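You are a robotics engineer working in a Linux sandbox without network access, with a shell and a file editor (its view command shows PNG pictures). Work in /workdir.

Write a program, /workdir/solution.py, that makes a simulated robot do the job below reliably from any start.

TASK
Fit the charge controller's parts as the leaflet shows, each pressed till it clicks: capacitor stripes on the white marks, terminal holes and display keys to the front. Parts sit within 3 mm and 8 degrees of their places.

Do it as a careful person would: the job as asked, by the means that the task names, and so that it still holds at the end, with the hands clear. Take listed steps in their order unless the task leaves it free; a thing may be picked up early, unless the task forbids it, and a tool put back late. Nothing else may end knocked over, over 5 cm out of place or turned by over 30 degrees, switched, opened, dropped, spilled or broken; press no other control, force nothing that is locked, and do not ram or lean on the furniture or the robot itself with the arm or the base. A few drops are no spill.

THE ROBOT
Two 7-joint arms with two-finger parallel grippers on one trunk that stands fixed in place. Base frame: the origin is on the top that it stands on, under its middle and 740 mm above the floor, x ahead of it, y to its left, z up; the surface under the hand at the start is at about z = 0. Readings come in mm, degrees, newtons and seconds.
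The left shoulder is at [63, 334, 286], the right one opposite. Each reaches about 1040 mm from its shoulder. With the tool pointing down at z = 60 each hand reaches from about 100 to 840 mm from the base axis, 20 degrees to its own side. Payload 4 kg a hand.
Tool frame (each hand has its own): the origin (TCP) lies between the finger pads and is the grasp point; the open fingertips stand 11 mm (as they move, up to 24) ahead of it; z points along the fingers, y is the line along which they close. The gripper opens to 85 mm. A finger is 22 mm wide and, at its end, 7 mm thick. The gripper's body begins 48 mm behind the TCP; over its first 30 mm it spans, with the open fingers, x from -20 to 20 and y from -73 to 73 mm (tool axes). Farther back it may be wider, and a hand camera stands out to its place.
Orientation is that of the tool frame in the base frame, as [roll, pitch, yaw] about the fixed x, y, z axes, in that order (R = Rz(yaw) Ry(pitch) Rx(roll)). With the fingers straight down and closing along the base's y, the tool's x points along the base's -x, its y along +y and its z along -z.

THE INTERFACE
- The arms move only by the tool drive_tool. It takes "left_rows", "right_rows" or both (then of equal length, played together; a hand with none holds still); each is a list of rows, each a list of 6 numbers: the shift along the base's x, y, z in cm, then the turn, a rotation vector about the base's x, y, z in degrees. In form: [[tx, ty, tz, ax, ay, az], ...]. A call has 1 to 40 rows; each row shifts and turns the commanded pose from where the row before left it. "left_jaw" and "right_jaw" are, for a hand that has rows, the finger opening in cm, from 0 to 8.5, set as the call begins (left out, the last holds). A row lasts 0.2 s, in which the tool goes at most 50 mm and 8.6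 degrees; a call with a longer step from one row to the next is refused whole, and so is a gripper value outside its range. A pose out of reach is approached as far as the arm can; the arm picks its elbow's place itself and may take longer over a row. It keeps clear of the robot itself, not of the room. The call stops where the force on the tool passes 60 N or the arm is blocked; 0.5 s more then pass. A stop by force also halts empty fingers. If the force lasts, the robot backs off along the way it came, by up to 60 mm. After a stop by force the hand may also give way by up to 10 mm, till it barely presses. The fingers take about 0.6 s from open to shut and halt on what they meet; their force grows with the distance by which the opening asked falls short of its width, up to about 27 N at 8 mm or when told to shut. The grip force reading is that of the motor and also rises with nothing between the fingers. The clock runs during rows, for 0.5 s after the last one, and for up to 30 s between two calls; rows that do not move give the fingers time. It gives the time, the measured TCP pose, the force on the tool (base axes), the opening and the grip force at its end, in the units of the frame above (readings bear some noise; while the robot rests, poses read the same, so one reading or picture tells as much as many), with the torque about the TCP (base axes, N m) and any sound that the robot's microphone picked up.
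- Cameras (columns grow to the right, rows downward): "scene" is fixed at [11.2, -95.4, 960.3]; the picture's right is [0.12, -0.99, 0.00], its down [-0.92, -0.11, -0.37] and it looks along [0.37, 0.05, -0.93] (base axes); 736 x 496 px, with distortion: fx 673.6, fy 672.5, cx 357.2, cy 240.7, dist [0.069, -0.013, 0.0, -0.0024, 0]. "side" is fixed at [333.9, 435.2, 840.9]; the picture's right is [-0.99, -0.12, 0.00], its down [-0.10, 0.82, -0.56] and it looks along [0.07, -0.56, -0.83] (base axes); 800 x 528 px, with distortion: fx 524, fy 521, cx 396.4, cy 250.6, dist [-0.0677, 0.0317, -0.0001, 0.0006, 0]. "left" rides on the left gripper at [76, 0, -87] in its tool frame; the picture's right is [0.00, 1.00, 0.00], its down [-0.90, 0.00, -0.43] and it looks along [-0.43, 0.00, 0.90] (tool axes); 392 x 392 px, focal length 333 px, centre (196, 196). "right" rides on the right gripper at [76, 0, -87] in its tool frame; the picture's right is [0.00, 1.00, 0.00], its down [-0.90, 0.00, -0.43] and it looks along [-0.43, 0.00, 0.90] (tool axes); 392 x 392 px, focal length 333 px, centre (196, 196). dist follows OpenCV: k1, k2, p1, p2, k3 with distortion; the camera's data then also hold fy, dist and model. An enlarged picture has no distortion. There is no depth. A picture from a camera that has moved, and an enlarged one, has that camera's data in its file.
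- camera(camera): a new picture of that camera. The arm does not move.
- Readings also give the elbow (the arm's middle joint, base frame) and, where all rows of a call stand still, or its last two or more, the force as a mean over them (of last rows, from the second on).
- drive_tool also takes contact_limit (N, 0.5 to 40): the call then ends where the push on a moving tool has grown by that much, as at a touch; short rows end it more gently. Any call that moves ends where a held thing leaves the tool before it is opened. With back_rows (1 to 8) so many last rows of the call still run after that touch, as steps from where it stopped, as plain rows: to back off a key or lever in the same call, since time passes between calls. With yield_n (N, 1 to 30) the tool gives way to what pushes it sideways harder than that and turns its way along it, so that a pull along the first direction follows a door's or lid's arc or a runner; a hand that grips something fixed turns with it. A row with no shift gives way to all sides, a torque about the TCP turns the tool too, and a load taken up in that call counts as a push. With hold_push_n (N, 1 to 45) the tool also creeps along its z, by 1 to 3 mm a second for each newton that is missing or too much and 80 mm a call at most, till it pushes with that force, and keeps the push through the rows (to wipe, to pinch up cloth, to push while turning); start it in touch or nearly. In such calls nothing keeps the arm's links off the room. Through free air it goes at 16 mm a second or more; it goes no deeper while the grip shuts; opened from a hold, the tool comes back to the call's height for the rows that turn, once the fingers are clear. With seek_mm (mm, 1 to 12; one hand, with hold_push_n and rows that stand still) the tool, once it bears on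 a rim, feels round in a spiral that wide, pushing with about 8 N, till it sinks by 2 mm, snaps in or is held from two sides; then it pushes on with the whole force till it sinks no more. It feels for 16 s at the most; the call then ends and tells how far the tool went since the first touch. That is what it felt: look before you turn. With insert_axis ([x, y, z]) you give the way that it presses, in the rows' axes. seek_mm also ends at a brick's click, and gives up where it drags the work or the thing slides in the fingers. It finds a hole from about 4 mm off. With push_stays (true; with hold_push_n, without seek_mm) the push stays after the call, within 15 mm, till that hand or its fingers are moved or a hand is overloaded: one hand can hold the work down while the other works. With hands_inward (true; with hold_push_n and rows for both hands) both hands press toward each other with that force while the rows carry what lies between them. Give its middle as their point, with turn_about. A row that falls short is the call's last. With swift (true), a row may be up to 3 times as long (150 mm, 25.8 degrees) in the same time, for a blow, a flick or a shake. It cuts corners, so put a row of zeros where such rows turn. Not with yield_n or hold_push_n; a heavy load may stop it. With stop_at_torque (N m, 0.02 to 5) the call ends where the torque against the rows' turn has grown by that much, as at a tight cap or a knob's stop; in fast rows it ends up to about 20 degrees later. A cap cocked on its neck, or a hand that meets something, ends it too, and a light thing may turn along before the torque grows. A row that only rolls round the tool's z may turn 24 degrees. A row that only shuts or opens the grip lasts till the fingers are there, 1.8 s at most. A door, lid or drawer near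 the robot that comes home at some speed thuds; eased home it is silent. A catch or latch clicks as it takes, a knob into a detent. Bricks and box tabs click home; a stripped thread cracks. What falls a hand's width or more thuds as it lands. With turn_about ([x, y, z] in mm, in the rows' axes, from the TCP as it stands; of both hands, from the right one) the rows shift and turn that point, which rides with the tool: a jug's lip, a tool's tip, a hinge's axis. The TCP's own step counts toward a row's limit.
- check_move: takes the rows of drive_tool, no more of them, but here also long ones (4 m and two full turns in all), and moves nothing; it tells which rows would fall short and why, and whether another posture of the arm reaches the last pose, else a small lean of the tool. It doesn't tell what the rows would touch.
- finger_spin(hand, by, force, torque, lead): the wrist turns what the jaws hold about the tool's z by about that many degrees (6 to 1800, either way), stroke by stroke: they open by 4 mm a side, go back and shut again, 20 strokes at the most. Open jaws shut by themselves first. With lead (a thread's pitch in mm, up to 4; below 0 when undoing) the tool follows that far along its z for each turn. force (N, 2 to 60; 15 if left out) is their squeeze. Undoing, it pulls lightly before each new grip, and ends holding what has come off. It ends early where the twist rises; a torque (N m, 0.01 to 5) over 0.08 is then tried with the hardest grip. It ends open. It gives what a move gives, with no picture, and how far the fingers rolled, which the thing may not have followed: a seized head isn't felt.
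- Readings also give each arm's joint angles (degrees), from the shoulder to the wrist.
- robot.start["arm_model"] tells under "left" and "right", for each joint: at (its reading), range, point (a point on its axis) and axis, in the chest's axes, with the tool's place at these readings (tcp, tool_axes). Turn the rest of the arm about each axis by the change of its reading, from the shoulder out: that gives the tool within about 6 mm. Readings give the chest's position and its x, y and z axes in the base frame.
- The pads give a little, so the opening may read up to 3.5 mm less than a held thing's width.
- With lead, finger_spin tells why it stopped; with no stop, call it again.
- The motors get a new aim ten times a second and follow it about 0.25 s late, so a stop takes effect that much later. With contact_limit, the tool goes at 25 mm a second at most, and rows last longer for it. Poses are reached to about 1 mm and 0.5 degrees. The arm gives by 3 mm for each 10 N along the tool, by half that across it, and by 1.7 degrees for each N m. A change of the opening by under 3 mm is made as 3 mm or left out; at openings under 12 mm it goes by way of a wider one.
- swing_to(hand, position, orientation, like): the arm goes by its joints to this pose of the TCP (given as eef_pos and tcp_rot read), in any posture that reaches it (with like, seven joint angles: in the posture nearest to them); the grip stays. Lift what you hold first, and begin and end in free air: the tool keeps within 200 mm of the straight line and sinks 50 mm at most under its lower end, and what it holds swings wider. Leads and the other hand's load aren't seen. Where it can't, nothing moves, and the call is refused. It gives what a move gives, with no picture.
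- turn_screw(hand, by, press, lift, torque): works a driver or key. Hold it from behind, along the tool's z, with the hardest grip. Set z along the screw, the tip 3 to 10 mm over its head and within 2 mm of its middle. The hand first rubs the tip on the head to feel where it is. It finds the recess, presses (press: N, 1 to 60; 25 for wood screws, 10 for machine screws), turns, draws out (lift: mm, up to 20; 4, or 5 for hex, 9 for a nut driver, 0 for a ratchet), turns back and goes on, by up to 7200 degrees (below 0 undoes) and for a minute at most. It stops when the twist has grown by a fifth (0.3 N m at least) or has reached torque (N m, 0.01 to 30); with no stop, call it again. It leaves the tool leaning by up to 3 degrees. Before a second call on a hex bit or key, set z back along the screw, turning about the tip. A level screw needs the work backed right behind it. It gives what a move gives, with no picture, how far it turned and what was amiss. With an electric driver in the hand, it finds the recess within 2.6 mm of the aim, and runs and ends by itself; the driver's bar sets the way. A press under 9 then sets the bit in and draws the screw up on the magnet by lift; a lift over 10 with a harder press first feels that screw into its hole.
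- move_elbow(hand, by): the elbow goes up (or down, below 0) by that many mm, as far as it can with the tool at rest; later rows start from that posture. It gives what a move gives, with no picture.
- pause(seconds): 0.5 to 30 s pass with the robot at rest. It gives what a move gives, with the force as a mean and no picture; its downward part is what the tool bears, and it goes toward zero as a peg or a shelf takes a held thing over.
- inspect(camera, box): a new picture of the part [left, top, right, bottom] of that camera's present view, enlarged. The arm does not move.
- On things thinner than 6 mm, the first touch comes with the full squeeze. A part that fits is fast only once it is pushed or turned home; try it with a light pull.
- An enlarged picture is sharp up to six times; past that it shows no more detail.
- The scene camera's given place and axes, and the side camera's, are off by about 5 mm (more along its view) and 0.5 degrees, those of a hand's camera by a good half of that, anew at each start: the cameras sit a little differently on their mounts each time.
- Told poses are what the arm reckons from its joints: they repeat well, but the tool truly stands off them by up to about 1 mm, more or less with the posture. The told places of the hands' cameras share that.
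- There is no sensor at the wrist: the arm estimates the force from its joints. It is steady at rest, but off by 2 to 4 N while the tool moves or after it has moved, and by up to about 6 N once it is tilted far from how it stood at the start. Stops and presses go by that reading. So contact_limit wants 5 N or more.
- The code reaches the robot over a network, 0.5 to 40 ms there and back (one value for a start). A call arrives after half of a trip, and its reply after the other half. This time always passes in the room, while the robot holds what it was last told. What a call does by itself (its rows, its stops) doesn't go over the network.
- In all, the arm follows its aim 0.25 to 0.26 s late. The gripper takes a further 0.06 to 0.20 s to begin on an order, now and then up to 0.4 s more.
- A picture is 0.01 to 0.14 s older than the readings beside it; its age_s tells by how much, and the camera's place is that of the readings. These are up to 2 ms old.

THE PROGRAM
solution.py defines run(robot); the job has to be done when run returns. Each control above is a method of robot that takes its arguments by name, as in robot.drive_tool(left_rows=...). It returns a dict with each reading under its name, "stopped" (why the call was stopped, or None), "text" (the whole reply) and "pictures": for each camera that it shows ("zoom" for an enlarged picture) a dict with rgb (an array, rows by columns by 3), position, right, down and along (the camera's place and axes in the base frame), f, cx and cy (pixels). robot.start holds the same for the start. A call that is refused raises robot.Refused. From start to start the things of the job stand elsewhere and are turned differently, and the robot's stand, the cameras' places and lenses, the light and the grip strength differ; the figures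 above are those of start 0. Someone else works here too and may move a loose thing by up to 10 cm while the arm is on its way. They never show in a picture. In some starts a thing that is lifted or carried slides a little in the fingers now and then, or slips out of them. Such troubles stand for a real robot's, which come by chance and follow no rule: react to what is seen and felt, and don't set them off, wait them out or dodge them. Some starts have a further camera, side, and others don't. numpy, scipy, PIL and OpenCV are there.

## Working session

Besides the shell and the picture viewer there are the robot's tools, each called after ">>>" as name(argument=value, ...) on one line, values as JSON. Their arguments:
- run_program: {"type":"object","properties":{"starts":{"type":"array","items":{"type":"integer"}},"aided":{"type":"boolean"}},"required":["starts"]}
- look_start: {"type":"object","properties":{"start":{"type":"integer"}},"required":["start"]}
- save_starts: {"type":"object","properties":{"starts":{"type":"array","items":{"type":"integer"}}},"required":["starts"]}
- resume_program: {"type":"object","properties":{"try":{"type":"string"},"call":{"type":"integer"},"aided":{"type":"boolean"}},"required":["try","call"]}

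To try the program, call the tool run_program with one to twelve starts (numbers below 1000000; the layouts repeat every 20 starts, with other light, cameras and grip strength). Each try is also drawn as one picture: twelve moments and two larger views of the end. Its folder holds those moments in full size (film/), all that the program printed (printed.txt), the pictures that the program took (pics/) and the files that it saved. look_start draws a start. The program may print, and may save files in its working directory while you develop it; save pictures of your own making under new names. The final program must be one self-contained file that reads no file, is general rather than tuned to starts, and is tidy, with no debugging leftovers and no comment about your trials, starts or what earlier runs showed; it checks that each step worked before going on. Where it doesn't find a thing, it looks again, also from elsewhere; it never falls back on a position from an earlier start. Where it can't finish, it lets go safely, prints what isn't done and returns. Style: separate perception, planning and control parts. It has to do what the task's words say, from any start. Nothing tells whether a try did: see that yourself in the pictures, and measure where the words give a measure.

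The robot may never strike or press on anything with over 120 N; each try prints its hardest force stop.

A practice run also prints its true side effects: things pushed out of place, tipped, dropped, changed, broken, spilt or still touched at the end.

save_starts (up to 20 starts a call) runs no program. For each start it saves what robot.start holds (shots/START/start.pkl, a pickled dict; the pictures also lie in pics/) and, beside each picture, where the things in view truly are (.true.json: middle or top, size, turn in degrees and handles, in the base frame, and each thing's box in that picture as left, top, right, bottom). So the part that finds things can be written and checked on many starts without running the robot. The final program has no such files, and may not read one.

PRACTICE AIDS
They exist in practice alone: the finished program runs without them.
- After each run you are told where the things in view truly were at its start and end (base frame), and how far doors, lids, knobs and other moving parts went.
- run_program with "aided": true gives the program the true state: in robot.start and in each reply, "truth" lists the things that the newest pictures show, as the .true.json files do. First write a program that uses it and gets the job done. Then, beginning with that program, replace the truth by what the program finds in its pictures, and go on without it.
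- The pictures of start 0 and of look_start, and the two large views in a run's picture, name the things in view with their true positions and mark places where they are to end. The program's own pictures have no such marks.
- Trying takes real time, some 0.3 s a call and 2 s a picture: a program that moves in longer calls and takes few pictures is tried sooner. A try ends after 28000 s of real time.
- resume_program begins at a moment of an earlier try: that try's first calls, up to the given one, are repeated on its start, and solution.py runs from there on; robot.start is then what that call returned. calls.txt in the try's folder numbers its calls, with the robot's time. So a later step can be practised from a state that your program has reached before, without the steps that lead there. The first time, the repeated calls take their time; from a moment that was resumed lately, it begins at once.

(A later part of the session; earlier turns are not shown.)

>>> run_program(starts=[100,106,111,112,113,114,115,116,117,118,119,120], aided=true)

```text
start 100: the program ran to its end; ended at 2326 s after 1044 calls; force stops 0; side effects: none; picture: runs/025_start100/film.png
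truly, at the start (base frame, mm): red fuse middle [362.0, -282.0, 15.0], turned -90.0 degrees; yellow fuse middle [326.0, 175.0, 15.0], turned -81.0 degrees; buzzer middle [362.0, -232.0, 15.0], turned -90.0 degrees; display module middle [418.0, -331.0, 14.0], turned -90.0 degrees; green terminal block middle [333.0, 126.0, 15.0], turned 99.0 degrees; grey terminal block middle [380.0, 184.0, 15.0], turned -81.0 degrees; blue terminal block middle [318.0, 225.0, 15.0], turned -81.0 degrees; menu knob middle [363.0, -332.0, 20.0], turned -90.0 degrees; relay middle [372.0, 233.0, 21.0], turned -81.0 degrees; relay middle [387.0, 134.0, 21.0], turned 99.0 degrees; ring choke middle [417.0, -231.0, 24.0], turned -90.0 degrees; heat sink middle [472.0, -281.0, 25.0], turned -90.0 degrees; heat sink middle [473.0, -331.0, 25.0], turned -90.0 degrees; capacitor middle [427.0, 241.0, 25.0], turned -81.0 degrees; capacitor middle [434.0, 192.0, 25.0], turned 99.0 degrees; capacitor middle [472.0, -231.0, 25.0], turned -90.0 degrees
truly, at the end (base frame, mm): red fuse middle [295.0, -65.0, 43.0], turned -90.0 degrees; yellow fuse middle [295.0, -93.0, 43.0], turned 90.0 degrees; buzzer middle [295.0, -118.0, 33.0], turned -92.0 degrees; display module middle [337.0, -123.0, 40.0], turned -90.0 degrees; green terminal block middle [295.0, 21.0, 43.0], turned -90.0 degrees; grey terminal block middle [295.0, -6.0, 43.0], turned -90.0 degrees; blue terminal block middle [295.0, -33.0, 43.0], turned -90.0 degrees; menu knob middle [295.0, -142.0, 48.0], turned 90.0 degrees; relay middle [337.0, 13.0, 39.0], turned -90.0 degrees; relay middle [337.0, -29.0, 39.0], turned -90.0 degrees; ring choke middle [337.0, -71.0, 42.0], turned 90.0 degrees; heat sink middle [377.0,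 -85.0, 43.0], turned 90.0 degrees; heat sink middle [377.0, -127.0, 43.0], turned 90.0 degrees; capacitor middle [377.0, 19.0, 43.0], turned -94.0 degrees; capacitor middle [377.0, -12.0, 43.0], turned -92.0 degrees; capacitor middle [377.0, -43.0, 43.0], turned -91.0 degrees
inject yellow fuse [322. 137. 125.]
yellow fuse: it slipped out of the fingers
yellow fuse: it has turned in the fingers
inject buzzer [ 328. -173.  125.]
buzzer: it slipped out of the fingers
buzzer: the fingers did not get hold of it
buzzer: it slipped out of the fingers
inject display module [ 417. -331.   82.]
display module: it slipped out of the fingers
inject green terminal block [334. 127.  83.]
green terminal block: it slipped out of the fingers
inject heat sink [ 473. -279.   55.]
heat sink: it slipped out of the fingers
inject capacitor [406. 150. 125.]
capacitor: it slipped out of the fingers
inject capacitor [392. 150.  85.]
capacitor: it slipped out of the fingers
All parts are fitted.
clicked 16 rim 17 calls 1043 refused 1

start 106: the program ran to its end; ended at 4269 s after 1534 calls; force stops 1, the hardest at 60 N; side effects: none; picture: runs/025_start106/film.png
truly, at the start (base frame, mm): red fuse middle [268.0, -286.0, 15.0], turned -86.0 degrees; yellow fuse middle [338.0, 191.0, 15.0], turned -99.0 degrees; buzzer middle [265.0, -236.0, 15.0], turned -86.0 degrees; display module middle [326.0, -333.0, 14.0], turned -86.0 degrees; green terminal block middle [331.0, 141.0, 15.0], turned 81.0 degrees; grey terminal block middle [393.0, 182.0, 15.0], turned -99.0 degrees; blue terminal block middle [346.0, 240.0, 15.0], turned -99.0 degrees; menu knob middle [271.0, -336.0, 20.0], turned -86.0 degrees; relay middle [400.0, 231.0, 21.0], turned -99.0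 degrees; relay middle [385.0, 133.0, 21.0], turned 81.0 degrees; ring choke middle [319.0, -233.0, 24.0], turned -86.0 degrees; heat sink middle [378.0, -279.0, 25.0], turned -86.0 degrees; heat sink middle [381.0, -329.0, 25.0], turned -86.0 degrees; capacitor middle [455.0, 223.0, 25.0], turned -99.0 degrees; capacitor middle [447.0, 173.0, 25.0], turned 81.0 degrees; capacitor middle [374.0, -229.0, 25.0], turned -86.0 degrees
truly, at the end (base frame, mm): red fuse middle [295.0, -66.0, 43.0], turned 90.0 degrees; yellow fuse middle [295.0, -94.0, 43.0], turned 90.0 degrees; buzzer middle [295.0, -118.0, 33.0], turned -90.0 degrees; display module middle [337.0, -123.0, 40.0], turned -90.0 degrees; green terminal block middle [295.0, 20.0, 43.0], turned -90.0 degrees; grey terminal block middle [371.0, 175.0, 19.0], turned 80.0 degrees; blue terminal block middle [346.0, 240.0, 15.0], turned -99.0 degrees; menu knob middle [271.0, -336.0, 20.0], turned -86.0 degrees; relay middle [401.0, 231.0, 21.0], turned -99.0 degrees; relay middle [385.0, 133.0, 21.0], turned 81.0 degrees; ring choke middle [319.0, -233.0, 24.0], turned -86.0 degrees; heat sink middle [378.0, -279.0, 25.0], turned -86.0 degrees; heat sink middle [381.0, -329.0, 25.0], turned -86.0 degrees; capacitor middle [455.0, 223.0, 25.0], turned -99.0 degrees; capacitor middle [447.0, 173.0, 25.0], turned 81.0 degrees; capacitor middle [374.0, -229.0, 25.0], turned -86.0 degrees
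inject red fuse [ 289. -108.  124.]
red fuse: it slipped out of the fingers
red fuse: it does not stand in its seat
buzzer: the arm finds no way there
inject buzzer [ 265. -234.   94.]
buzzer: it slipped out of the fingers
inject grey terminal block [321.  44. 125.]
grey terminal block: it slipped out of the fingers
grey terminal block: it does not go in
grey terminal block: the fingers did not get hold of it
grey terminal block: the fingers did not get hold of it
inject grey terminal block [374. 176. 125.]
grey terminal block: it slipped out of the fingers
Stopped: it is nowhere to be seen.
Not fitted: grey terminal block, blue terminal block, menu knob, relay, relay, ring choke, heat sink, heat sink, capacitor, capacitor, capacitor.
clicked 5 rim 46 calls 1534 refused 0

start 111: the program ran to its end; ended at 1467 s after 789 calls; force stops 0; side effects: none; picture: runs/025_start111/film.png
truly, at the start (base frame, mm): red fuse middle [243.0, -298.0, 15.0], turned -86.0 degrees; yellow fuse middle [279.0, 194.0, 15.0], turned -105.0 degrees; buzzer middle [240.0, -248.0, 15.0], turned -86.0 degrees; display module middle [301.0, -344.0, 14.0], turned -86.0 degrees; green terminal block middle [266.0, 146.0, 15.0], turned 75.0 degrees; grey terminal block middle [332.0, 179.0, 15.0], turned -105.0 degrees; blue terminal block middle [293.0, 242.0, 15.0], turned -105.0 degrees; menu knob middle [246.0, -348.0, 20.0], turned -86.0 degrees; relay middle [346.0, 228.0, 21.0], turned -105.0 degrees; relay middle [319.0, 131.0, 21.0], turned 75.0 degrees; ring choke middle [295.0, -245.0, 24.0], turned -86.0 degrees; heat sink middle [353.0, -291.0, 25.0], turned -86.0 degrees; heat sink middle [356.0, -341.0, 25.0], turned -86.0 degrees; capacitor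 middle [399.0, 213.0, 25.0], turned -105.0 degrees; capacitor middle [385.0, 165.0, 25.0], turned 75.0 degrees; capacitor middle [350.0, -241.0, 25.0], turned -86.0 degrees
truly, at the end (base frame, mm): red fuse middle [295.0, -65.0, 43.0], turned 90.0 degrees; yellow fuse middle [295.0, -94.0, 43.0], turned 90.0 degrees; buzzer middle [295.0, -118.0, 33.0], turned -92.0 degrees; display module middle [337.0, -123.0, 40.0], turned -90.0 degrees; green terminal block middle [295.0, 21.0, 43.0], turned -90.0 degrees; grey terminal block middle [295.0, -6.0, 43.0], turned -90.0 degrees; blue terminal block middle [295.0, -33.0, 43.0], turned -90.0 degrees; menu knob middle [295.0, -142.0, 48.0], turned -90.0 degrees; relay middle [337.0, 13.0, 39.0], turned -90.0 degrees; relay middle [337.0, -29.0, 39.0], turned -90.0 degrees; ring choke middle [337.0, -71.0, 42.0], turned 90.0 degrees; heat sink middle [377.0, -85.0, 43.0], turned 90.0 degrees; heat sink middle [377.0, -127.0, 43.0], turned 90.0 degrees; capacitor middle [377.0, 19.0, 43.0], turned -90.0 degrees; capacitor middle [377.0, -12.0, 43.0], turned -91.0 degrees; capacitor middle [377.0, -43.0, 43.0], turned -91.0 degrees
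inject red fuse [293. -66. 125.]
red fuse: it slipped out of the fingers
inject yellow fuse [279. 192.  82.]
yellow fuse: it slipped out of the fingers
inject green terminal block [288.  53. 125.]
green terminal block: it slipped out of the fingers
inject menu knob [ 250. -351.   45.]
menu knob: it slipped out of the fingers
inject heat sink [ 356. -340.   93.]
heat sink: it slipped out of the fingers
All parts are fitted.
clicked 16 rim 41 calls 789 refused 0

start 112: the program ran to its end; ended at 950 s after 517 calls; force stops 0; side effects: none; picture: runs/025_start112/film.png
truly, at the start (base frame, mm): red fuse middle [344.0, -292.0, 15.0], turned -120.0 degrees; yellow fuse middle [348.0, 190.0, 15.0], turned -75.0 degrees; buzzer middle [369.0, -249.0, 15.0], turned -120.0 degrees; display module middle [367.0, -363.0, 14.0], turned -120.0 degrees; green terminal block middle [361.0, 142.0, 15.0], turned 105.0 degrees; grey terminal block middle [401.0, 204.0, 15.0], turned -75.0 degrees; blue terminal block middle [334.0, 238.0, 15.0], turned -75.0 degrees; menu knob middle [319.0, -336.0, 20.0], turned -120.0 degrees; relay middle [387.0, 253.0, 21.0], turned -75.0 degrees; relay middle [414.0, 156.0, 21.0], turned 105.0 degrees; ring choke middle [416.0, -276.0, 24.0], turned -120.0 degrees; heat sink middle [439.0, -347.0, 25.0], turned -120.0 degrees; heat sink middle [414.0, -390.0, 25.0], turned -120.0 degrees; capacitor middle [440.0, 267.0, 25.0], turned -75.0 degrees; capacitor middle [454.0, 219.0, 25.0], turned 105.0 degrees; capacitor middle [464.0, -303.0, 25.0], turned -120.0 degrees
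truly, at the end (base frame, mm): red fuse middle [295.0, -65.0, 43.0], turned -90.0 degrees; yellow fuse middle [295.0, -94.0, 43.0], turned -90.0 degrees; buzzer middle [295.0, -118.0, 33.0], turned -96.0 degrees; display module middle [337.0, -123.0, 40.0], turned -90.0 degrees; green terminal block middle [295.0, 20.0, 43.0], turned -90.0 degrees; grey terminal block middle [295.0, -6.0, 43.0], turned -90.0 degrees; blue terminal block middle [295.0, -33.0, 43.0], turned -90.0 degrees; menu knob middle [295.0, -142.0, 48.0], turned -90.0 degrees; relay middle [337.0, 12.0, 39.0], turned -90.0 degrees; relay middle [337.0, -30.0, 39.0], turned -90.0 degrees; ring choke middle [337.0, -71.0, 42.0], turned -90.0 degrees; heat sink middle [377.0, -85.0, 43.0], turned -90.0 degrees; heat sink middle [377.0, -127.0, 43.0], turned -90.0 degrees; capacitor middle [377.0, 19.0, 43.0], turned -90.0 degrees; capacitor middle [377.0, -13.0, 43.0], turned -91.0 degrees; capacitor middle [377.0, -43.0, 43.0], turned -90.0 degrees
inject buzzer [ 313. -153.  125.]
buzzer: it slipped out of the fingers
inject menu knob [ 319. -335.  109.]
menu knob: it slipped out of the fingers
inject heat sink [ 426. -295.  125.]
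heat sink: it slipped out of the fingers
All parts are fitted.
clicked 16 rim 11 calls 517 refused 0

start 113: the program ran to its end; ended at 990 s after 523 calls; force stops 0; side effects: none; picture: runs/025_start113/film.png
truly, at the start (base frame, mm): red fuse middle [237.0, -277.0, 15.0], turned -129.0 degrees; yellow fuse middle [210.0, 147.0, 15.0], turned -83.0 degrees; buzzer middle [269.0, -238.0, 15.0], turned -129.0 degrees; display module middle [248.0, -350.0, 14.0], turned -129.0 degrees; green terminal block middle [216.0, 98.0, 15.0], turned 97.0 degrees; grey terminal block middle [264.0, 154.0, 15.0], turned -83.0 degrees; blue terminal block middle [203.0, 197.0, 15.0], turned -83.0 degrees; menu knob middle [206.0, -315.0, 20.0], turned -129.0 degrees; relay middle [258.0, 204.0, 21.0], turned -83.0 degrees; relay middle [270.0, 105.0, 21.0], turned 97.0 degrees; ring choke middle [312.0, -273.0, 24.0], turned -129.0 degrees; heat sink middle [322.0, -346.0, 25.0], turned -129.0 degrees; heat sink middle [291.0, -385.0, 25.0], turned -129.0 degrees; capacitor middle [312.0, 211.0, 25.0], turned -83.0 degrees; capacitor middle [319.0, 161.0, 25.0], turned 97.0 degrees; capacitor middle [354.0, -307.0, 25.0], turned -129.0 degrees
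truly, at the end (base frame, mm): red fuse middle [295.0, -65.0, 43.0], turned -90.0 degrees; yellow fuse middle [295.0, -94.0, 43.0], turned -90.0 degrees; buzzer middle [295.0, -118.0, 33.0], turned -95.0 degrees; display module middle [337.0, -123.0, 40.0], turned -90.0 degrees; green terminal block middle [295.0, 21.0, 43.0], turned -90.0 degrees; grey terminal block middle [295.0, -6.0, 43.0], turned -90.0 degrees; blue terminal block middle [295.0, -33.0, 43.0], turned -90.0 degrees; menu knob middle [295.0, -142.0, 48.0], turned -90.0 degrees; relay middle [337.0, 13.0, 39.0], turned -90.0 degrees; relay middle [337.0, -29.0, 39.0], turned -90.0 degrees; ring choke middle [337.0, -71.0, 42.0], turned -90.0 degrees; heat sink middle [377.0, -85.0, 43.0], turned -90.0 degrees; heat sink middle [377.0, -127.0, 43.0], turned -90.0 degrees; capacitor middle [377.0, 19.0, 43.0], turned -88.0 degrees; capacitor middle [377.0, -12.0, 43.0], turned -89.0 degrees; capacitor middle [377.0, -43.0, 43.0], turned -93.0 degrees
inject green terminal block [217.  95. 125.]
green terminal block: it slipped out of the fingers
inject heat sink [ 320. -347.   54.]
heat sink: it slipped out of the fingers
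All parts are fitted.
clicked 16 rim 10 calls 523 refused 0

start 114: the program ran to its end; ended at 1192 s after 603 calls; force stops 0; side effects: none; picture: runs/025_start114/film.png
truly, at the start (base frame, mm): red fuse middle [244.0, -304.0, 15.0], turned -88.0 degrees; yellow fuse middle [246.0, 169.0, 15.0], turned -54.0 degrees; buzzer middle [243.0, -254.0, 15.0], turned -88.0 degrees; display module middle [301.0, -352.0, 14.0], turned -88.0 degrees; green terminal block middle [275.0, 128.0, 15.0], turned 126.0 degrees; grey terminal block middle [290.0, 201.0, 15.0], turned -54.0 degrees; blue terminal block middle [216.0, 209.0, 15.0], turned -54.0 degrees; menu knob middle [246.0, -354.0, 20.0], turned -88.0 degrees; relay middle [261.0, 241.0, 21.0], turned -54.0 degrees; relay middle [320.0, 160.0, 21.0], turned 126.0 degrees; ring choke middle [297.0, -252.0, 24.0], turned -88.0 degrees; heat sink middle [354.0, -300.0, 25.0], turned -88.0 degrees; heat sink middle [356.0, -350.0, 25.0], turned -88.0 degrees; capacitor middle [305.0, 274.0, 25.0], turned -54.0 degrees; capacitor middle [335.0, 233.0, 25.0], turned 126.0 degrees; capacitor middle [352.0, -250.0, 25.0], turned -88.0 degrees
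truly, at the end (base frame, mm): red fuse middle [295.0, -66.0, 43.0], turned -90.0 degrees; yellow fuse middle [295.0, -94.0, 43.0], turned -90.0 degrees; buzzer middle [295.0, -118.0, 33.0], turned 87.0 degrees; display module middle [337.0, -123.0, 40.0], turned -90.0 degrees; green terminal block middle [295.0, 21.0, 43.0], turned -90.0 degrees; grey terminal block middle [295.0, -6.0, 43.0], turned -90.0 degrees; blue terminal block middle [295.0, -33.0, 43.0], turned -90.0 degrees; menu knob middle [295.0, -142.0, 48.0], turned -90.0 degrees; relay middle [337.0, 13.0, 39.0], turned -90.0 degrees; relay middle [337.0, -29.0, 39.0], turned -90.0 degrees; ring choke middle [337.0, -71.0, 42.0], turned 90.0 degrees; heat sink middle [377.0, -85.0, 43.0], turned 90.0 degrees; heat sink middle [377.0, -127.0, 43.0], turned -89.0 degrees; capacitor middle [377.0, 19.0, 43.0], turned -89.0 degrees; capacitor middle [377.0, -12.0, 43.0], turned -90.0 degrees; capacitor middle [377.0, -43.0, 43.0], turned -91.0 degrees
buzzer: the arm finds no way there
inject buzzer [ 242. -251.   92.]
buzzer: it slipped out of the fingers
inject buzzer [ 243. -247.  125.]
buzzer: it slipped out of the fingers
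inject green terminal block [283.  77. 125.]
green terminal block: it slipped out of the fingers
inject menu knob [ 249. -357.   82.]
menu knob: it slipped out of the fingers
All parts are fitted.
clicked 16 rim 9 calls 602 refused 1

start 115: the program ran to its end; ended at 680 s after 390 calls; force stops 0; side effects: none; picture: runs/025_start115/film.png
truly, at the start (base frame, mm): red fuse middle [203.0, -312.0, 15.0], turned -90.0 degrees; yellow fuse middle [203.0, 149.0, 15.0], turned -59.0 degrees; buzzer middle [203.0, -262.0, 15.0], turned -90.0 degrees; display module middle [258.0, -362.0, 14.0], turned -90.0 degrees; green terminal block middle [229.0, 106.0, 15.0], turned 121.0 degrees; grey terminal block middle [250.0, 177.0, 15.0], turned -59.0 degrees; blue terminal block middle [177.0, 191.0, 15.0], turned -59.0 degrees; menu knob middle [203.0, -362.0, 20.0], turned -90.0 degrees; relay middle [224.0, 220.0, 21.0], turned -59.0 degrees; relay middle [276.0, 134.0, 21.0], turned 121.0 degrees; ring choke middle [258.0, -262.0, 24.0], turned -90.0 degrees; heat sink middle [313.0, -311.0, 25.0], turned -90.0 degrees; heat sink middle [313.0, -361.0, 25.0], turned -90.0 degrees; capacitor middle [271.0, 248.0, 25.0], turned -59.0 degrees; capacitor middle [297.0, 205.0, 25.0], turned 121.0 degrees; capacitor middle [313.0, -261.0, 25.0], turned -90.0 degrees
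truly, at the end (base frame, mm): red fuse middle [295.0, -65.0, 43.0], turned -90.0 degrees; yellow fuse middle [295.0, -94.0, 43.0], turned -90.0 degrees; buzzer middle [295.0, -118.0, 33.0], turned -90.0 degrees; display module middle [337.0, -123.0, 40.0], turned -90.0 degrees; green terminal block middle [295.0, 21.0, 43.0], turned -90.0 degrees; grey terminal block middle [295.0, -6.0, 43.0], turned -90.0 degrees; blue terminal block middle [295.0, -33.0, 43.0], turned -90.0 degrees; menu knob middle [295.0, -142.0, 48.0], turned -91.0 degrees; relay middle [337.0, 13.0, 39.0], turned -90.0 degrees; relay middle [337.0, -29.0, 39.0], turned -90.0 degrees; ring choke middle [337.0, -71.0, 42.0], turned -90.0 degrees; heat sink middle [377.0, -85.0, 43.0], turned -90.0 degrees; heat sink middle [377.0, -127.0, 43.0], turned -90.0 degrees; capacitor middle [377.0, 19.0, 43.0], turned -90.0 degrees; capacitor middle [377.0, -12.0, 43.0], turned -89.0 degrees; capacitor middle [377.0, -43.0, 43.0], turned -90.0 degrees
buzzer: the arm finds no way there
All parts are fitted.
clicked 16 rim 7 calls 390 refused 0

start 116: the program ran to its end; ended at 2304 s after 1047 calls; force stops 0; side effects: none; picture: runs/025_start116/film.png
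truly, at the start (base frame, mm): red fuse middle [289.0, -285.0, 15.0], turned -93.0 degrees; yellow fuse middle [235.0, 206.0, 15.0], turned -91.0 degrees; buzzer middle [292.0, -236.0, 15.0], turned -93.0 degrees; display module middle [341.0, -339.0, 14.0], turned -93.0 degrees; green terminal block middle [234.0, 156.0, 15.0], turned 89.0 degrees; grey terminal block middle [290.0, 205.0, 15.0], turned -91.0 degrees; blue terminal block middle [236.0, 256.0, 15.0], turned -91.0 degrees; menu knob middle [286.0, -335.0, 20.0], turned -93.0 degrees; relay middle [291.0, 255.0, 21.0], turned -91.0 degrees; relay middle [289.0, 155.0, 21.0], turned 89.0 degrees; ring choke middle [347.0, -239.0, 24.0], turned -93.0 degrees; heat sink middle [399.0, -292.0, 25.0], turned -93.0 degrees; heat sink middle [396.0, -342.0, 25.0], turned -93.0 degrees; capacitor middle [346.0, 255.0, 25.0], turned -91.0 degrees; capacitor middle [345.0, 205.0, 25.0], turned 89.0 degrees; capacitor middle [402.0, -242.0, 25.0], turned -93.0 degrees
truly, at the end (base frame, mm): red fuse middle [295.0, -65.0, 43.0], turned -90.0 degrees; yellow fuse middle [295.0, -94.0, 43.0], turned -90.0 degrees; buzzer middle [295.0, -118.0, 33.0], turned 86.0 degrees; display module middle [337.0, -123.0, 40.0], turned -90.0 degrees; green terminal block middle [295.0, 21.0, 43.0], turned -90.0 degrees; grey terminal block middle [295.0, -6.0, 43.0], turned -90.0 degrees; blue terminal block middle [295.0, -33.0, 43.0], turned -90.0 degrees; menu knob middle [295.0, -142.0, 48.0], turned -70.0 degrees; relay middle [337.0, 13.0, 39.0], turned -90.0 degrees; relay middle [337.0, -29.0, 39.0], turned -90.0 degrees; ring choke middle [337.0, -71.0, 42.0], turned -90.0 degrees; heat sink middle [377.0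, -85.0, 43.0], turned 90.0 degrees; heat sink middle [377.0, -127.0, 43.0], turned 90.0 degrees; capacitor middle [377.0, 19.0, 43.0], turned -91.0 degrees; capacitor middle [377.0, -12.0, 43.0], turned -90.0 degrees; capacitor middle [377.0, -43.0, 43.0], turned -88.0 degrees
inject buzzer [ 293. -186.  125.]
buzzer: it slipped out of the fingers
inject menu knob [ 293. -228.  125.]
menu knob: it slipped out of the fingers
inject relay [318. 105. 125.]
relay: it slipped out of the fingers
649 {'the right forearm leant on something, up to 6 N': ''}
inject relay [330.   5. 125.]
relay: it slipped out of the fingers
capacitor: it slipped out of the fingers
All parts are fitted.
clicked 16 rim 41 calls 1047 refused 0

start 117: the program ran to its end; ended at 1371 s after 659 calls; force stops 0; side effects: none; picture: runs/025_start117/film.png
truly, at the start (base frame, mm): red fuse middle [214.0, -332.0, 15.0], turned -63.0 degrees; yellow fuse middle [363.0, 172.0, 15.0], turned -89.0 degrees; buzzer middle [191.0, -288.0, 15.0], turned -63.0 degrees; display module middle [285.0, -352.0, 14.0], turned -63.0 degrees; green terminal block middle [365.0, 122.0, 15.0], turned 91.0 degrees; grey terminal block middle [418.0, 173.0, 15.0], turned -89.0 degrees; blue terminal block middle [362.0, 222.0, 15.0], turned -89.0 degrees; menu knob middle [237.0, -377.0, 20.0], turned -63.0 degrees; relay middle [417.0, 223.0, 21.0], turned -89.0 degrees; relay middle [420.0, 123.0, 21.0], turned 91.0 degrees; ring choke middle [239.0, -263.0, 24.0], turned -63.0 degrees; heat sink middle [311.0, -282.0, 25.0], turned -63.0 degrees; heat sink middle [334.0, -326.0, 25.0], turned -63.0 degrees; capacitor middle [472.0, 225.0, 25.0], turned -89.0 degrees; capacitor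 middle [473.0, 175.0, 25.0], turned 91.0 degrees; capacitor middle [288.0, -237.0, 25.0], turned -63.0 degrees
truly, at the end (base frame, mm): red fuse middle [295.0, -65.0, 43.0], turned -90.0 degrees; yellow fuse middle [295.0, -94.0, 43.0], turned -90.0 degrees; buzzer middle [295.0, -118.0, 33.0], turned -90.0 degrees; display module middle [337.0, -123.0, 40.0], turned -90.0 degrees; green terminal block middle [295.0, 21.0, 43.0], turned -90.0 degrees; grey terminal block middle [295.0, -6.0, 43.0], turned -90.0 degrees; blue terminal block middle [295.0, -33.0, 43.0], turned -90.0 degrees; menu knob middle [295.0, -142.0, 48.0], turned 90.0 degrees; relay middle [337.0, 13.0, 39.0], turned -90.0 degrees; relay middle [337.0, -29.0, 39.0], turned -90.0 degrees; ring choke middle [337.0, -71.0, 42.0], turned -90.0 degrees; heat sink middle [377.0, -85.0, 43.0], turned -90.0 degrees; heat sink middle [377.0, -127.0, 43.0], turned 90.0 degrees; capacitor middle [377.0, 19.0, 43.0], turned -89.0 degrees; capacitor middle [377.0, -12.0, 43.0], turned -90.0 degrees; capacitor middle [377.0, -43.0, 43.0], turned -90.0 degrees
buzzer: the arm finds no way there
inject blue terminal block [326.  85. 125.]
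blue terminal block: it slipped out of the fingers
inject relay [344.  35. 125.]
relay: it slipped out of the fingers
inject ring choke [ 264. -223.  125.]
ring choke: it slipped out of the fingers
inject capacitor [382.  -2. 124.]
capacitor: it slipped out of the fingers
capacitor: the arm finds no way there
All parts are fitted.
clicked 16 rim 7 calls 659 refused 0

start 118: the program ran to its end; ended at 1532 s after 787 calls; force stops 0; side effects: none; picture: runs/025_start118/film.png
truly, at the start (base frame, mm): red fuse middle [330.0, -347.0, 15.0], turned -66.0 degrees; yellow fuse middle [263.0, 197.0, 15.0], turned -89.0 degrees; buzzer middle [310.0, -301.0, 15.0], turned -66.0 degrees; display module middle [401.0, -370.0, 14.0], turned -66.0 degrees; green terminal block middle [264.0, 147.0, 15.0], turned 91.0 degrees; grey terminal block middle [318.0, 198.0, 15.0], turned -89.0 degrees; blue terminal block middle [263.0, 247.0, 15.0], turned -89.0 degrees; menu knob middle [350.0, -392.0, 20.0], turned -66.0 degrees; relay middle [318.0, 248.0, 21.0], turned -89.0 degrees; relay middle [319.0, 148.0, 21.0], turned 91.0 degrees; ring choke middle [360.0, -279.0, 24.0], turned -66.0 degrees; heat sink middle [431.0, -302.0, 25.0], turned -66.0 degrees; heat sink middle [451.0, -348.0, 25.0], turned -66.0 degrees; capacitor middle [373.0, 248.0, 25.0], turned -89.0 degrees; capacitor middle [373.0, 198.0, 25.0], turned 91.0 degrees; capacitor middle [410.0, -256.0, 25.0], turned -66.0 degrees
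truly, at the end (base frame, mm): red fuse middle [295.0, -65.0, 43.0], turned 90.0 degrees; yellow fuse middle [295.0, -94.0, 43.0], turned -90.0 degrees; buzzer middle [295.0, -118.0, 33.0], turned 89.0 degrees; display module middle [337.0, -123.0, 40.0], turned -90.0 degrees; green terminal block middle [295.0, 21.0, 43.0], turned -90.0 degrees; grey terminal block middle [295.0, -6.0, 43.0], turned -90.0 degrees; blue terminal block middle [295.0, -33.0, 43.0], turned -90.0 degrees; menu knob middle [295.0, -142.0, 48.0], turned 90.0 degrees; relay middle [337.0, 12.0, 39.0], turned -90.0 degrees; relay middle [337.0, -30.0, 39.0], turned -90.0 degrees; ring choke middle [337.0, -71.0, 42.0], turned 90.0 degrees; heat sink middle [377.0, -85.0, 43.0], turned 90.0 degrees; heat sink middle [377.0, -128.0, 43.0], turned 90.0 degrees; capacitor middle [377.0, 18.0, 43.0], turned -91.0 degrees; capacitor middle [377.0, -13.0, 43.0], turned -91.0 degrees; capacitor middle [377.0, -44.0, 43.0], turned -90.0 degrees
inject red fuse [ 321. -279.  124.]
red fuse: it slipped out of the fingers
inject yellow fuse [263. 193.  41.]
yellow fuse: it slipped out of the fingers
inject capacitor [ 394. -160.  125.]
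capacitor: it slipped out of the fingers
capacitor: the fingers met something
All parts are fitted.
clicked 16 rim 41 calls 787 refused 0

start 119: the program ran to its end; ended at 1638 s after 763 calls; force stops 0; side effects: none; picture: runs/025_start119/film.png
truly, at the start (base frame, mm): red fuse middle [340.0, -290.0, 15.0], turned -116.0 degrees; yellow fuse middle [325.0, 174.0, 15.0], turned -70.0 degrees; buzzer middle [362.0, -245.0, 15.0], turned -116.0 degrees; display module middle [367.0, -359.0, 14.0], turned -116.0 degrees; green terminal block middle [341.0, 127.0, 15.0], turned 110.0 degrees; grey terminal block middle [376.0, 193.0, 15.0], turned -70.0 degrees; blue terminal block middle [308.0, 222.0, 15.0], turned -70.0 degrees; menu knob middle [317.0, -335.0, 20.0], turned -116.0 degrees; relay middle [360.0, 240.0, 21.0], turned -70.0 degrees; relay middle [393.0, 146.0, 21.0], turned 110.0 degrees; ring choke middle [411.0, -269.0, 24.0], turned -116.0 degrees; heat sink middle [438.0, -339.0, 25.0], turned -116.0 degrees; heat sink middle [416.0, -383.0, 25.0], turned -116.0 degrees; capacitor middle [411.0, 258.0, 25.0], turned -70.0 degrees; capacitor middle [428.0, 211.0, 25.0], turned 110.0 degrees; capacitor middle [460.0, -294.0, 25.0], turned -116.0 degrees
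truly, at the end (base frame, mm): red fuse middle [295.0, -65.0, 43.0], turned -90.0 degrees; yellow fuse middle [295.0, -94.0, 43.0], turned -90.0 degrees; buzzer middle [295.0, -118.0, 33.0], turned -92.0 degrees; display module middle [337.0, -123.0, 40.0], turned -90.0 degrees; green terminal block middle [295.0, 21.0, 43.0], turned -90.0 degrees; grey terminal block middle [295.0, -6.0, 43.0], turned -90.0 degrees; blue terminal block middle [295.0, -33.0, 43.0], turned -90.0 degrees; menu knob middle [295.0, -142.0, 48.0], turned -90.0 degrees; relay middle [337.0, 13.0, 39.0], turned -90.0 degrees; relay middle [337.0, -29.0, 39.0], turned -90.0 degrees; ring choke middle [337.0, -71.0, 42.0], turned -90.0 degrees; heat sink middle [377.0, -85.0, 43.0], turned -90.0 degrees; heat sink middle [377.0, -127.0, 43.0], turned -90.0 degrees; capacitor middle [377.0, 19.0, 43.0], turned -93.0 degrees; capacitor middle [377.0, -12.0, 43.0], turned -89.0 degrees; capacitor middle [377.0, -43.0, 43.0], turned -89.0 degrees
inject red fuse [ 339. -290.   40.]
red fuse: it slipped out of the fingers
inject buzzer [ 361. -245.   41.]
buzzer: it slipped out of the fingers
inject relay [347.   6. 125.]
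relay: it slipped out of the fingers
inject ring choke [335. -72. 125.]
ring choke: it slipped out of the fingers
inject capacitor [393. 135. 124.]
capacitor: it slipped out of the fingers
All parts are fitted.
clicked 16 rim 9 calls 763 refused 0

start 120: the program ran to its end; ended at 1970 s after 977 calls; force stops 0; side effects: none; picture: runs/025_start120/film.png
truly, at the start (base frame, mm): red fuse middle [362.0, -282.0, 15.0], turned -90.0 degrees; yellow fuse middle [326.0, 175.0, 15.0], turned -81.0 degrees; buzzer middle [362.0, -232.0, 15.0], turned -90.0 degrees; display module middle [418.0, -331.0, 14.0], turned -90.0 degrees; green terminal block middle [333.0, 126.0, 15.0], turned 99.0 degrees; grey terminal block middle [380.0, 184.0, 15.0], turned -81.0 degrees; blue terminal block middle [318.0, 225.0, 15.0], turned -81.0 degrees; menu knob middle [363.0, -332.0, 20.0], turned -90.0 degrees; relay middle [372.0, 233.0, 21.0], turned -81.0 degrees; relay middle [387.0, 134.0, 21.0], turned 99.0 degrees; ring choke middle [417.0, -231.0, 24.0], turned -90.0 degrees; heat sink middle [472.0, -281.0, 25.0], turned -90.0 degrees; heat sink middle [473.0, -331.0, 25.0], turned -90.0 degrees; capacitor middle [427.0, 241.0, 25.0], turned -81.0 degrees; capacitor middle [434.0, 192.0, 25.0], turned 99.0 degrees; capacitor middle [472.0, -231.0, 25.0], turned -90.0 degrees
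truly, at the end (base frame, mm): red fuse middle [295.0, -65.0, 43.0], turned -90.0 degrees; yellow fuse middle [295.0, -94.0, 43.0], turned 90.0 degrees; buzzer middle [295.0, -118.0, 33.0], turned -85.0 degrees; display module middle [337.0, -123.0, 40.0], turned -90.0 degrees; green terminal block middle [295.0, 21.0, 43.0], turned -90.0 degrees; grey terminal block middle [295.0, -6.0, 43.0], turned -90.0 degrees; blue terminal block middle [295.0, -33.0, 43.0], turned -90.0 degrees; menu knob middle [295.0, -142.0, 48.0], turned 90.0 degrees; relay middle [337.0, 13.0, 39.0], turned -90.0 degrees; relay middle [337.0, -29.0, 39.0], turned -90.0 degrees; ring choke middle [337.0, -71.0, 42.0], turned 91.0 degrees; heat sink middle [377.0, -85.0, 43.0], turned -90.0 degrees; heat sink middle [377.0, -127.0, 43.0], turned -89.0 degrees; capacitor middle [377.0, 19.0, 43.0], turned -92.0 degrees; capacitor middle [377.0, -12.0, 43.0], turned -86.0 degrees; capacitor middle [377.0, -43.0, 43.0], turned -89.0 degrees
inject red fuse [ 351. -244.  125.]
red fuse: it slipped out of the fingers
inject yellow fuse [324. 175. 105.]
yellow fuse: it slipped out of the fingers
inject green terminal block [304.  51. 125.]
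green terminal block: it slipped out of the fingers
inject blue terminal block [309. 152. 125.]
blue terminal block: it slipped out of the fingers
inject heat sink [ 376. -127.  125.]
heat sink: it slipped out of the fingers
inject capacitor [382.   9. 125.]
capacitor: it slipped out of the fingers
inject capacitor [ 471. -231.  108.]
capacitor: it slipped out of the fingers
All parts are fitted.
clicked 16 rim 39 calls 977 refused 0
```

```bash
cd /workdir; python3 m1.py 025 | cut -c1-260; grep -B4 "finds no way" runs/025_start115/log.txt | cut -c1-160; sed -n '/#64[6-9] /p;/#650 /p' runs/025_start116/log.txt | cut -c1-330
```

```text
118 656 [ 424 -195   34] p45 op 30 heat  3[-51  16 -82] heat  7[-59  -2 -90] board 11[-25   6 -35]
   #76 165.2 l [296.2, 109.5, 172.8] [179.0, 2.6, -90.2] F[-0.2, 0.7, 0.7] op 9.9/0.1 E262.0 SWING to [295.9 109.5 172.6] like [ 45.  15.  -0. 117.   1.  50.  4
   #77 168.1 l [298.6, 320.9, 220.2] [180.0, -0.2, -90.0] F[-2.1, -0.1, 1.2] op 9.9/0.0 E335.9 SWING to [298.8 320.7 220.3] like [  4.  -3.   0. 127.  -0.  56. 
plan board right 25.00 25.03 13.97 25.88 [ 295.71 -119.09   29.7 ]
ROLL 15.09
TROUBLE the arm finds no way there
   #646 1359.0 r [199.3, -260.3, 23.6] [179.6, -60.0, -179.0] F[-1.4, -1.9, 2.1] op 12.8/27.9 E-426.0 {'right_jaw': 0.0}  
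   #647 1360.0 r [199.5, -260.6, 32.2] [179.7, -60.0, -179.1] F[-1.2, -1.1, -1.5] op 12.8/27.7 E-426.9   
   #648 1361.5 r [198.6, -260.0, 125.2] [179.7, -60.0, -179.1] F[0.0, -2.0, -0.7] op 12.8/27.5 E-430.7   
   #649 1364.0 r [330.5, 6.0, 125.7] [179.9, -59.9, -179.1] F[-1.3, -2.6, 0.2] op 12.8/27.9 E-227.1   {'the right forearm leant on something, up to 6 N': ''}
   #650 1365.8 r [330.8, 5.4, 125.5] [-180.0, -59.9, -179.2] F[-1.2, -1.5, 0.1] op 20.1/0.1 E-227.1 {'right_jaw': 1.98}  
```

```bash
cd /workdir; f=runs/025_start106/log.txt; n=$(grep -n "===== grey" $f | cut -d: -f1); tail -n +$n $f | grep -v "^   #\|CUR\|^close\|^fixture\|^rim\|^hand\|^push\|^feeler" | cut -c1-110 | awk '/^sighting/{s++; if(s>14) next} /^loose/{l++; if(l>16) next} {print}' | head -70; cat src/33_loose.py
```

```text
===== grey terminal block
plan board left 0.00 0.01 13.01 25.00 [295.51  -5.52  40.03]
above [ 0.05 -0.23 -0.12  0.    0.    0.02] 0.76
at [-0.02 -0.03 -0.17  0.   -0.   -0.07] 0.71
INJECT grey terminal block [321.08  43.86 125.1 ]
TROUBLE it slipped out of the fingers
sighting [342.87  36.52  40.14]
loose [340.41  36.6   39.41] 49.61 91.11 0.41 0.90 0.61 0.70 0.43
plan left tray left 20.00 29.61 20.00 32.41 [393.24 183.07  12.05]
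above [ 0.07  0.37  0.28 -0.05  1.88 -1.6 ] 0.56
at [ 0.08  0.12 -0.16 -0.03  1.07 -0.91] 0.63
touch [ 0.07  0.06  7.67  0.12 -0.1   0.08]
touch [ 0.15 -0.22  6.2   0.11 -0.11  0.07]
touch [-0.28  1.2   5.84  0.21  0.15  0.02]
touch [ 0.77 -1.09  6.17 -0.3   0.06 -0.02]
touch [-1.2  -0.47  8.28 -0.1   0.23 -0.03]
touch [ 1.51  0.08  8.09 -0.11 -0.29 -0.02]
touch [-0.1   1.78  8.02 -0.11  0.23 -0.02]
touch [ 0.68 -2.26  8.25 -0.01 -0.29 -0.01]
TROUBLE it does not go in
laid 0.58
sighting [181.02 -51.74  10.49]
loose [185.1  -56.66   5.9 ] 92.10 -143.61 0.66 0.92 0.80 0.79 0.07
plan None left 0.00 2.10 20.00 32.01 [180.16 105.49   6.51]
above [-0.24 -0.11  0.49 -0.    0.03  0.  ] 0.81
at [ 0.04  0.25 -0.05 -0.   -0.16 -0.01] 0.61
laid 0.26
sighting [182.69 105.46   9.77]
loose [186.88 106.17   6.07] 89.70 -83.76 0.70 1.00 0.73 0.74 0.07
plan left tray left 60.00 29.71 20.00 32.19 [393.3  182.77  12.04]
above [ 0.31 -0.12  0.66  0.01 -0.73  0.  ] 0.78
at [-0.02 -0.07  0.04 -0.    0.05 -0.  ] 0.66
touch [ 0.21 -0.3   8.77  0.16 -0.09 -0.11]
touch [ 0.45 -0.79  7.77  0.06 -0.08 -0.1 ]
touch [-0.01  1.51  7.96  0.36  0.09  0.41]
touch [-0.17 -1.54  7.75  0.06  0.01 -0.42]
touch [-0.45 -0.99  7.92  0.26  0.1   0.13]
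touch [ 0.69 -0.34  7.2   0.16  0.01  0.07]
plan board left 0.00 0.00 13.01 25.00 [294.96  -6.35  40.03]
above [ 2.51 -1.94  0.03  0.    0.    2.27] 0.47
at [-0.08 -0.42  0.    0.    0.    2.29] 0.37
TROUBLE the fingers did not get hold of it
loose [398.28 184.05  17.72] 2.94 82.98 0.53 0.96 0.56 0.77 0.73
plan board left 5.00 4.58 13.01 25.70 [294.74  -6.13  40.05]
above [ 0.07 -0.89  0.06  0.02 -0.15 -2.96] 0.57
at [ 0.15  0.06  0.28 -0.    0.01  0.27] 0.37
TROUBLE the fingers did not get hold of it
loose [401.11 181.83  18.44] 91.30 -100.08 0.64 1.00 0.43 0.77 0.83
plan None left 5.00 3.68 20.00 32.23 [213.95 136.93   6.51]
above [ 0.2  -0.1  -0.15 -0.    0.04 -0.  ] 0.76
at [-0.02 -0.66  0.23  0.01 -0.74  0.02] 0.72
INJECT grey terminal block [374.08 175.78 124.55]
TROUBLE it slipped out of the fingers
sighting [394.29  53.35  14.43]
loose [392.45  55.27   7.38] 53.91 -0.81 0.61 0.73 -0.05 0.63 0.62
sighting [494.61  58.86  12.94]
loose [489.56  54.77   5.91] 101.72 -93.74 0.45 1.00 0.04 0.48 0.06
sighting [374.67 171.53  21.68]
loose [374.48 175.64  17.71] 1.36 -101.43 0.57 0.80 0.66 0.75 0.90
sighting [352.63 236.67  23.42]
loose [348.65 240.9   32.55] 68.76 121.18 0.31 1.00 0.14 0.36 0.63
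sighting [394.18  54.43  14.79]
sighting [290.01  60.    12.81]
loose [283.06  55.32   5.91] 90.98 -178.46 0.70 0.63 -0.08 0.66 0.83
sighting [351.71 238.79  22.89]
sighting [391.84  59.46  13.77]
sighting [375.74 174.11  19.81]
sighting [288.39  60.7   13.21]
sighting [493.3   56.35  11.28]
loose [486.92   3.51  15.15] 44.26 -90.21 0.36 1.00 -0.02 0.52 0.08


def affinity(colours, others):
    """How alike colours are, from 0 to 1. Light and shade count little."""
    first, second = ((each + 10) @ OPPONENT for each in (colours, others))
    hue = first[..., 1:] / first[..., :1] - second[..., 1:] / second[..., :1]
    return 1 / (1 + 36 * dot(hue, hue) + 1.4 * np.log(first[..., 0] / second[..., 0]) ** 2)


def grain(colours):
    """A picture's edges as vectors of twice their angle, so that light on dark counts as dark on light."""
    smooth = likeness(colours)
    right, down = (cv2.Sobel(smooth, -1, *order, scale=1 / 8) for order in ((1, 0), (0, 1)))
    power = dot(right, right) + dot(down, down) + 4.0
    return np.dstack([dot(right, right) - dot(down, down), 2 * dot(right, down)]) / power[..., None]


def facing(point, eye):
    """The frame at a point whose z axis goes to the eye."""
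    sight = unit(eye - point)
    return shift(*point) @ turn(*unit(np.cross(UP, sight)) * np.degrees(np.arccos(sight[2])))


class Album:
    """How a kind of part looks from all sides: its edges, and where it shows each of its colours."""

    EYE, BACKDROP, CHANCE = 200 * UP, (255, 0, 255), 0.2

    def __init__(self, kind):
        self.kind, corners = kind, kind.shape.corners
        self.middle = (corners.min(axis=0) + corners.max(axis=0)) / 2
        self.radius = length(corners - self.middle).max()
        self.cell = max(1.0, self.radius / 16)
        self.half = int(self.radius / self.cell) + 3
        self.palette = np.unique(kind.shape.colours, axis=0)
        pictures, poses = [], []
        for tilt in np.arange(0, 181, 22.5):
            for roll in np.linspace(0, 360, max(4 * round(4 * np.sin(np.radians(tilt))), 1), endpoint=False):
                pose = turn(x=tilt) @ turn(z=roll)
                layers = self.portrait(pose)
                for angle in range(0, 360, 10):
                    warp = cv2.getRotationMatrix2D((2 * self.half,) * 2, -angle, 1.0) / 2
                    picture = cv2.warpAffine(layers, warp, (2 * self.half + 1,) * 2, flags=cv2.INTER_NEAREST)
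                    picture[..., :2] = picture[..., :2] @ turn(z=2 * angle)[:2, :2].T
                    pictures.append(picture)
                    poses.append(turn(z=angle) @ pose)
        self.pictures, self.poses = np.array(pictures), np.array(poses)
        self.colour = self.palette[self.pictures[..., 2:].sum(axis=(0, 1, 2)).argmax()]
        self.dues = 0.3 * (self.pictures[..., :2] ** 2).sum(axis=(1, 2, 3))

    def plane(self, margin):
        return level_grid(np.zeros(3), (self.half + margin + 0.1) * self.cell, self.cell / 2)

    def portrait(self, pose):
        """The part's edges and the patches of its colours, seen from above when it is turned to that pose."""
        plane, scene = self.plane(0), Scene([(self.kind.shape, pose @ shift(*-self.middle))])
        _, number, normal = scene.cast(self.EYE, unit(plane - self.EYE).reshape(-1, 3))
        paints = np.where(number[:, None] < 0, self.BACKDROP, scene.colours[number]).reshape(plane.shape)
        shading = (0.9 + normal @ (0.1, 0.15, 0.1)).reshape(*plane.shape[:2], 1)
        patches = [(paints == paint).all(axis=2) for paint in self.palette]
        return cv2.GaussianBlur(np.dstack([grain(paints * shading), *patches]).astype(np.float32), (0, 0), 1.0)

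    def match(self, view, frame, known, reach):
        """How well a view agrees with each picture, at each shift of up to `reach` cells in a frame's plane."""
        plane = carry(frame, self.plane(reach))
        colours = flattened(view, plane, self.cell / 2)
        behind = known.paint(view.eye, unit(plane - view.eye).reshape(-1, 3))[0].reshape(plane.shape)
        usual = np.maximum(affinity(colours, behind), self.CHANCE)
        odds = [0.15 * np.tanh(np.log(affinity(colours, paint) / usual)) for paint in self.palette]
        layers = cv2.GaussianBlur(np.dstack([grain(colours), *odds]).astype(np.float32), (0, 0), 1.5)[::2, ::2]
        windows = np.lib.stride_tricks.sliding_window_view(layers, self.pictures.shape[1:])
        scores = self.pictures.reshape(len(self.poses), -1) @ windows.reshape((2 * reach + 1) ** 2, -1).T
        return (scores - self.dues[:, None]).reshape(-1, 2 * reach + 1, 2 * reach + 1)

    def spot(self, view, ray, known, reach):
        """The best agreement near a line of sight, and where the part's middle would then be."""
        distance = min(known.cast(view.eye, ray[None])[0][0], view.eye[2] / -ray[2])
        frame = facing(view.eye + ray * (distance - 10), view.eye)
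        scores = self.match(view, frame, known, reach).max(axis=0)
        row, column = np.array(np.unravel_index(scores.argmax(), scores.shape)) - reach
        return scores.max(), carry(frame, (column * self.cell, row * self.cell, 0))

    def guesses(self, views, point, known, count=3):
        """The poses near a point, in different attitudes, that agree best with all the views together."""
        reach, steps = int(16 / self.cell), lattice((-8, 8), (-8, 8), (-14, 16), 1.2 * self.cell)
        frames = [facing(point, view.eye) for view in views]
        poses, total = frames[0] @ self.poses, 0.0
        for view, frame in zip(views, frames):
            own, seen = (Rotation.from_matrix(each[:, :3, :3]).as_quat() for each in (self.poses, inverse(frame) @ poses))
            column, row = np.clip(np.round(steps @ frame[:3, :2] / self.cell).astype(int) + reach, 0, 2 * reach).T
            total += self.match(view, frame, known, reach)[np.abs(seen @ own.T).argmax(axis=1)][:, row, column]
        chosen, axes = [], [2] if self.kind.round else [0, 1, 2]
        for index in np.argsort(-total.max(axis=1))[:400]:
            pose = shift(*steps[total[index].argmax()]) @ poses[index] @ shift(*-self.middle)
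            new = all(np.abs(np.diag(inverse(pose) @ other)[axes]).min() < 0.87 for other in chosen)
            if new and len(chosen) < count and not known.buries(self.kind.shape, pose):
                chosen.append(pose)
        return chosen


def sightings(view, album, bench, fingers, near):
    """The places where a hand's picture may show a part that isn't accounted for, the likeliest first."""
    known = Scene([fingers, *bench.things()])
    pixels = np.dstack(np.meshgrid(*(np.arange(0, size, 2.0) for size in view.size)))
    rays, colours = view.rays(pixels), view.sample(pixels)
    behind, things = (np.array(rows) for rows in zip(*(known.paint(view.eye, row) for row in rays)))
    places = view.eye - rays * (view.eye[2] / rays[..., 2:])
    familiar = (things > 0) | bench.ground.is_bare(places)
    colours *= np.median(behind[familiar].sum(axis=1) / (colours[familiar].sum(axis=1) + 1))
    hue = affinity(colours, 0.9 * album.colour)
    odd_colours = np.maximum(hue - np.maximum(affinity(colours, behind), album.CHANCE), 0)
    odd_edges = np.maximum(length(grain(colours)) - cv2.dilate(length(grain(behind)), disc(1)), 0)
    beyond = (places[..., 0] < 50) | (np.abs(places[..., :2]) > BENCH_EDGES).any(axis=2)
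    hidden = cv2.dilate((things == 0).astype(np.uint8), disc(6)) | beyond
    evidence = (odd_colours + hue * odd_edges) * np.where(familiar, 1, 0.2) * (1 - hidden)
    blur = album.radius / 8 * view.focal[0] / view.eye[2]
    evidence = cv2.GaussianBlur(evidence, (0, 0), blur) / (1 + (length(places - near) / 120) ** 2)
    peaks = np.argwhere((evidence == cv2.dilate(evidence, disc(3 * blur))) & (evidence > 0.003))
    peaks = sorted(map(tuple, peaks), key=lambda peak: -evidence[peak])[:12]
    spots = [(evidence[peak], *album.spot(view, rays[peak], known, 8)) for peak in peaks]
    return [point for _, _, point in sorted(spots, key=lambda spot: -spot[0] * max(spot[1], 10))]


def resemblance(views, shape, pose, others):
    """How well a shape at that pose agrees with the pictures.

    Gives the agreement of its pattern of light and dark, that of its colours,
    and that of the colours which would be there without it.
    """
    corners, scenes, results = carry(pose, shape.corners), (Scene([(shape, pose), *others]), Scene(others)), []
    middle = corners.mean(axis=0)
    for view in views:
        plane = carry(facing(middle, view.eye), level_grid(np.zeros(3), length(corners - middle).max(), 0.5))
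        (painted, things), (bare, _) = (scene.paint(view.eye, unit(plane - view.eye).reshape(-1, 3)) for scene in scenes)
        own = cv2.erode((things == 0).reshape(plane.shape[:2]).astype(np.uint8), disc(1)) > 0
        picture, painted, bare = flattened(view, plane, 0.5), painted.reshape(plane.shape), bare.reshape(plane.shape)
        if own.sum() > 50:
            model, seen = (tones - tones.mean(axis=0) for tones in (likeness(each)[own] for each in (painted, picture)))
            power = (dot(model, model).mean() + 9) * (dot(seen, seen).mean() + 9)
            results.append((dot(model, seen).mean() / np.sqrt(power),
                            *(affinity(each, picture)[own].mean() for each in (painted, bare))))
    return np.mean(results or [(0, 0, 0)], axis=0)


def find_loose(views, album, point, others, sites):
    """The pose of a part that lies near a point in any attitude, or stands in one of the sites there.

    Gives first how credible that is, from 0 to about 1. The first view is the one from above.
    """
    kind, known, middle = album.kind, Scene(others), shift(z=album.kind.size[2] / 2)

    def best(guesses):
        fits = [fit_pose(views, kind.shape, guess, (3, 3, 3, 8, 8, 8), others, (2.5, 1.5, 1.0, 0.5)) for guess in guesses]
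        return max(fits, key=lambda fit: fit.support + 0.5 * resemblance(views, kind.shape, fit.pose, others)[0] -
                   known.buries(kind.shape, fit.pose))

    def turned(pose, turns):
        return [pose @ middle @ each @ inverse(middle) for each in turns]

    _, point = album.spot(views[0], unit(point - views[0].eye), known, 5)
    guesses = album.guesses(views, point, known)
    guesses += [site.pose for site in sites if length((site.pose[:3, 3] - point)[:2]) < 15]
    if not guesses:
        return 0.0, None
    fit = best(guesses)
    if fit.support < 0.7:
        fit = best(turned(fit.pose, [turn(*axis) for axis in np.r_[[(0, 0, 0)], np.eye(3), -np.eye(3)] * 10]))
    rolls = np.arange(0, kind.period, 30 if kind.round else 180)
    fit = best(turned(fit.pose, [turn(x=flip) @ turn(z=roll) for flip in (0, 180) for roll in rolls]))
    pattern, colouring, usual = resemblance(views, kind.shape, fit.pose, others)
    whole = sum(Outline(view, kind.shape, fit.pose, Scene([(kind.shape, fit.pose)])).expected.sum() for view in views)
    note("loose", kind.middle(fit.pose), lean(fit.pose), heading(fit.pose), fit.support, fit.extent / whole, pattern, colouring, usual)
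    alike = fit.extent > 0.5 * whole and pattern > 0.15 and colouring > max(0.2, usual + 0.6 - fit.support * 1.1)
    sunk = carry(fit.pose, kind.shape.corners)[:, 2].min() < -3.5 or known.buries(kind.shape, fit.pose)
    credit = fit.support * min(fit.extent / max(whole, 1.0) + 0.2, 1.0) + 0.5 * pattern
    return (credit if alike and not sunk else 0.0), fit.pose
```

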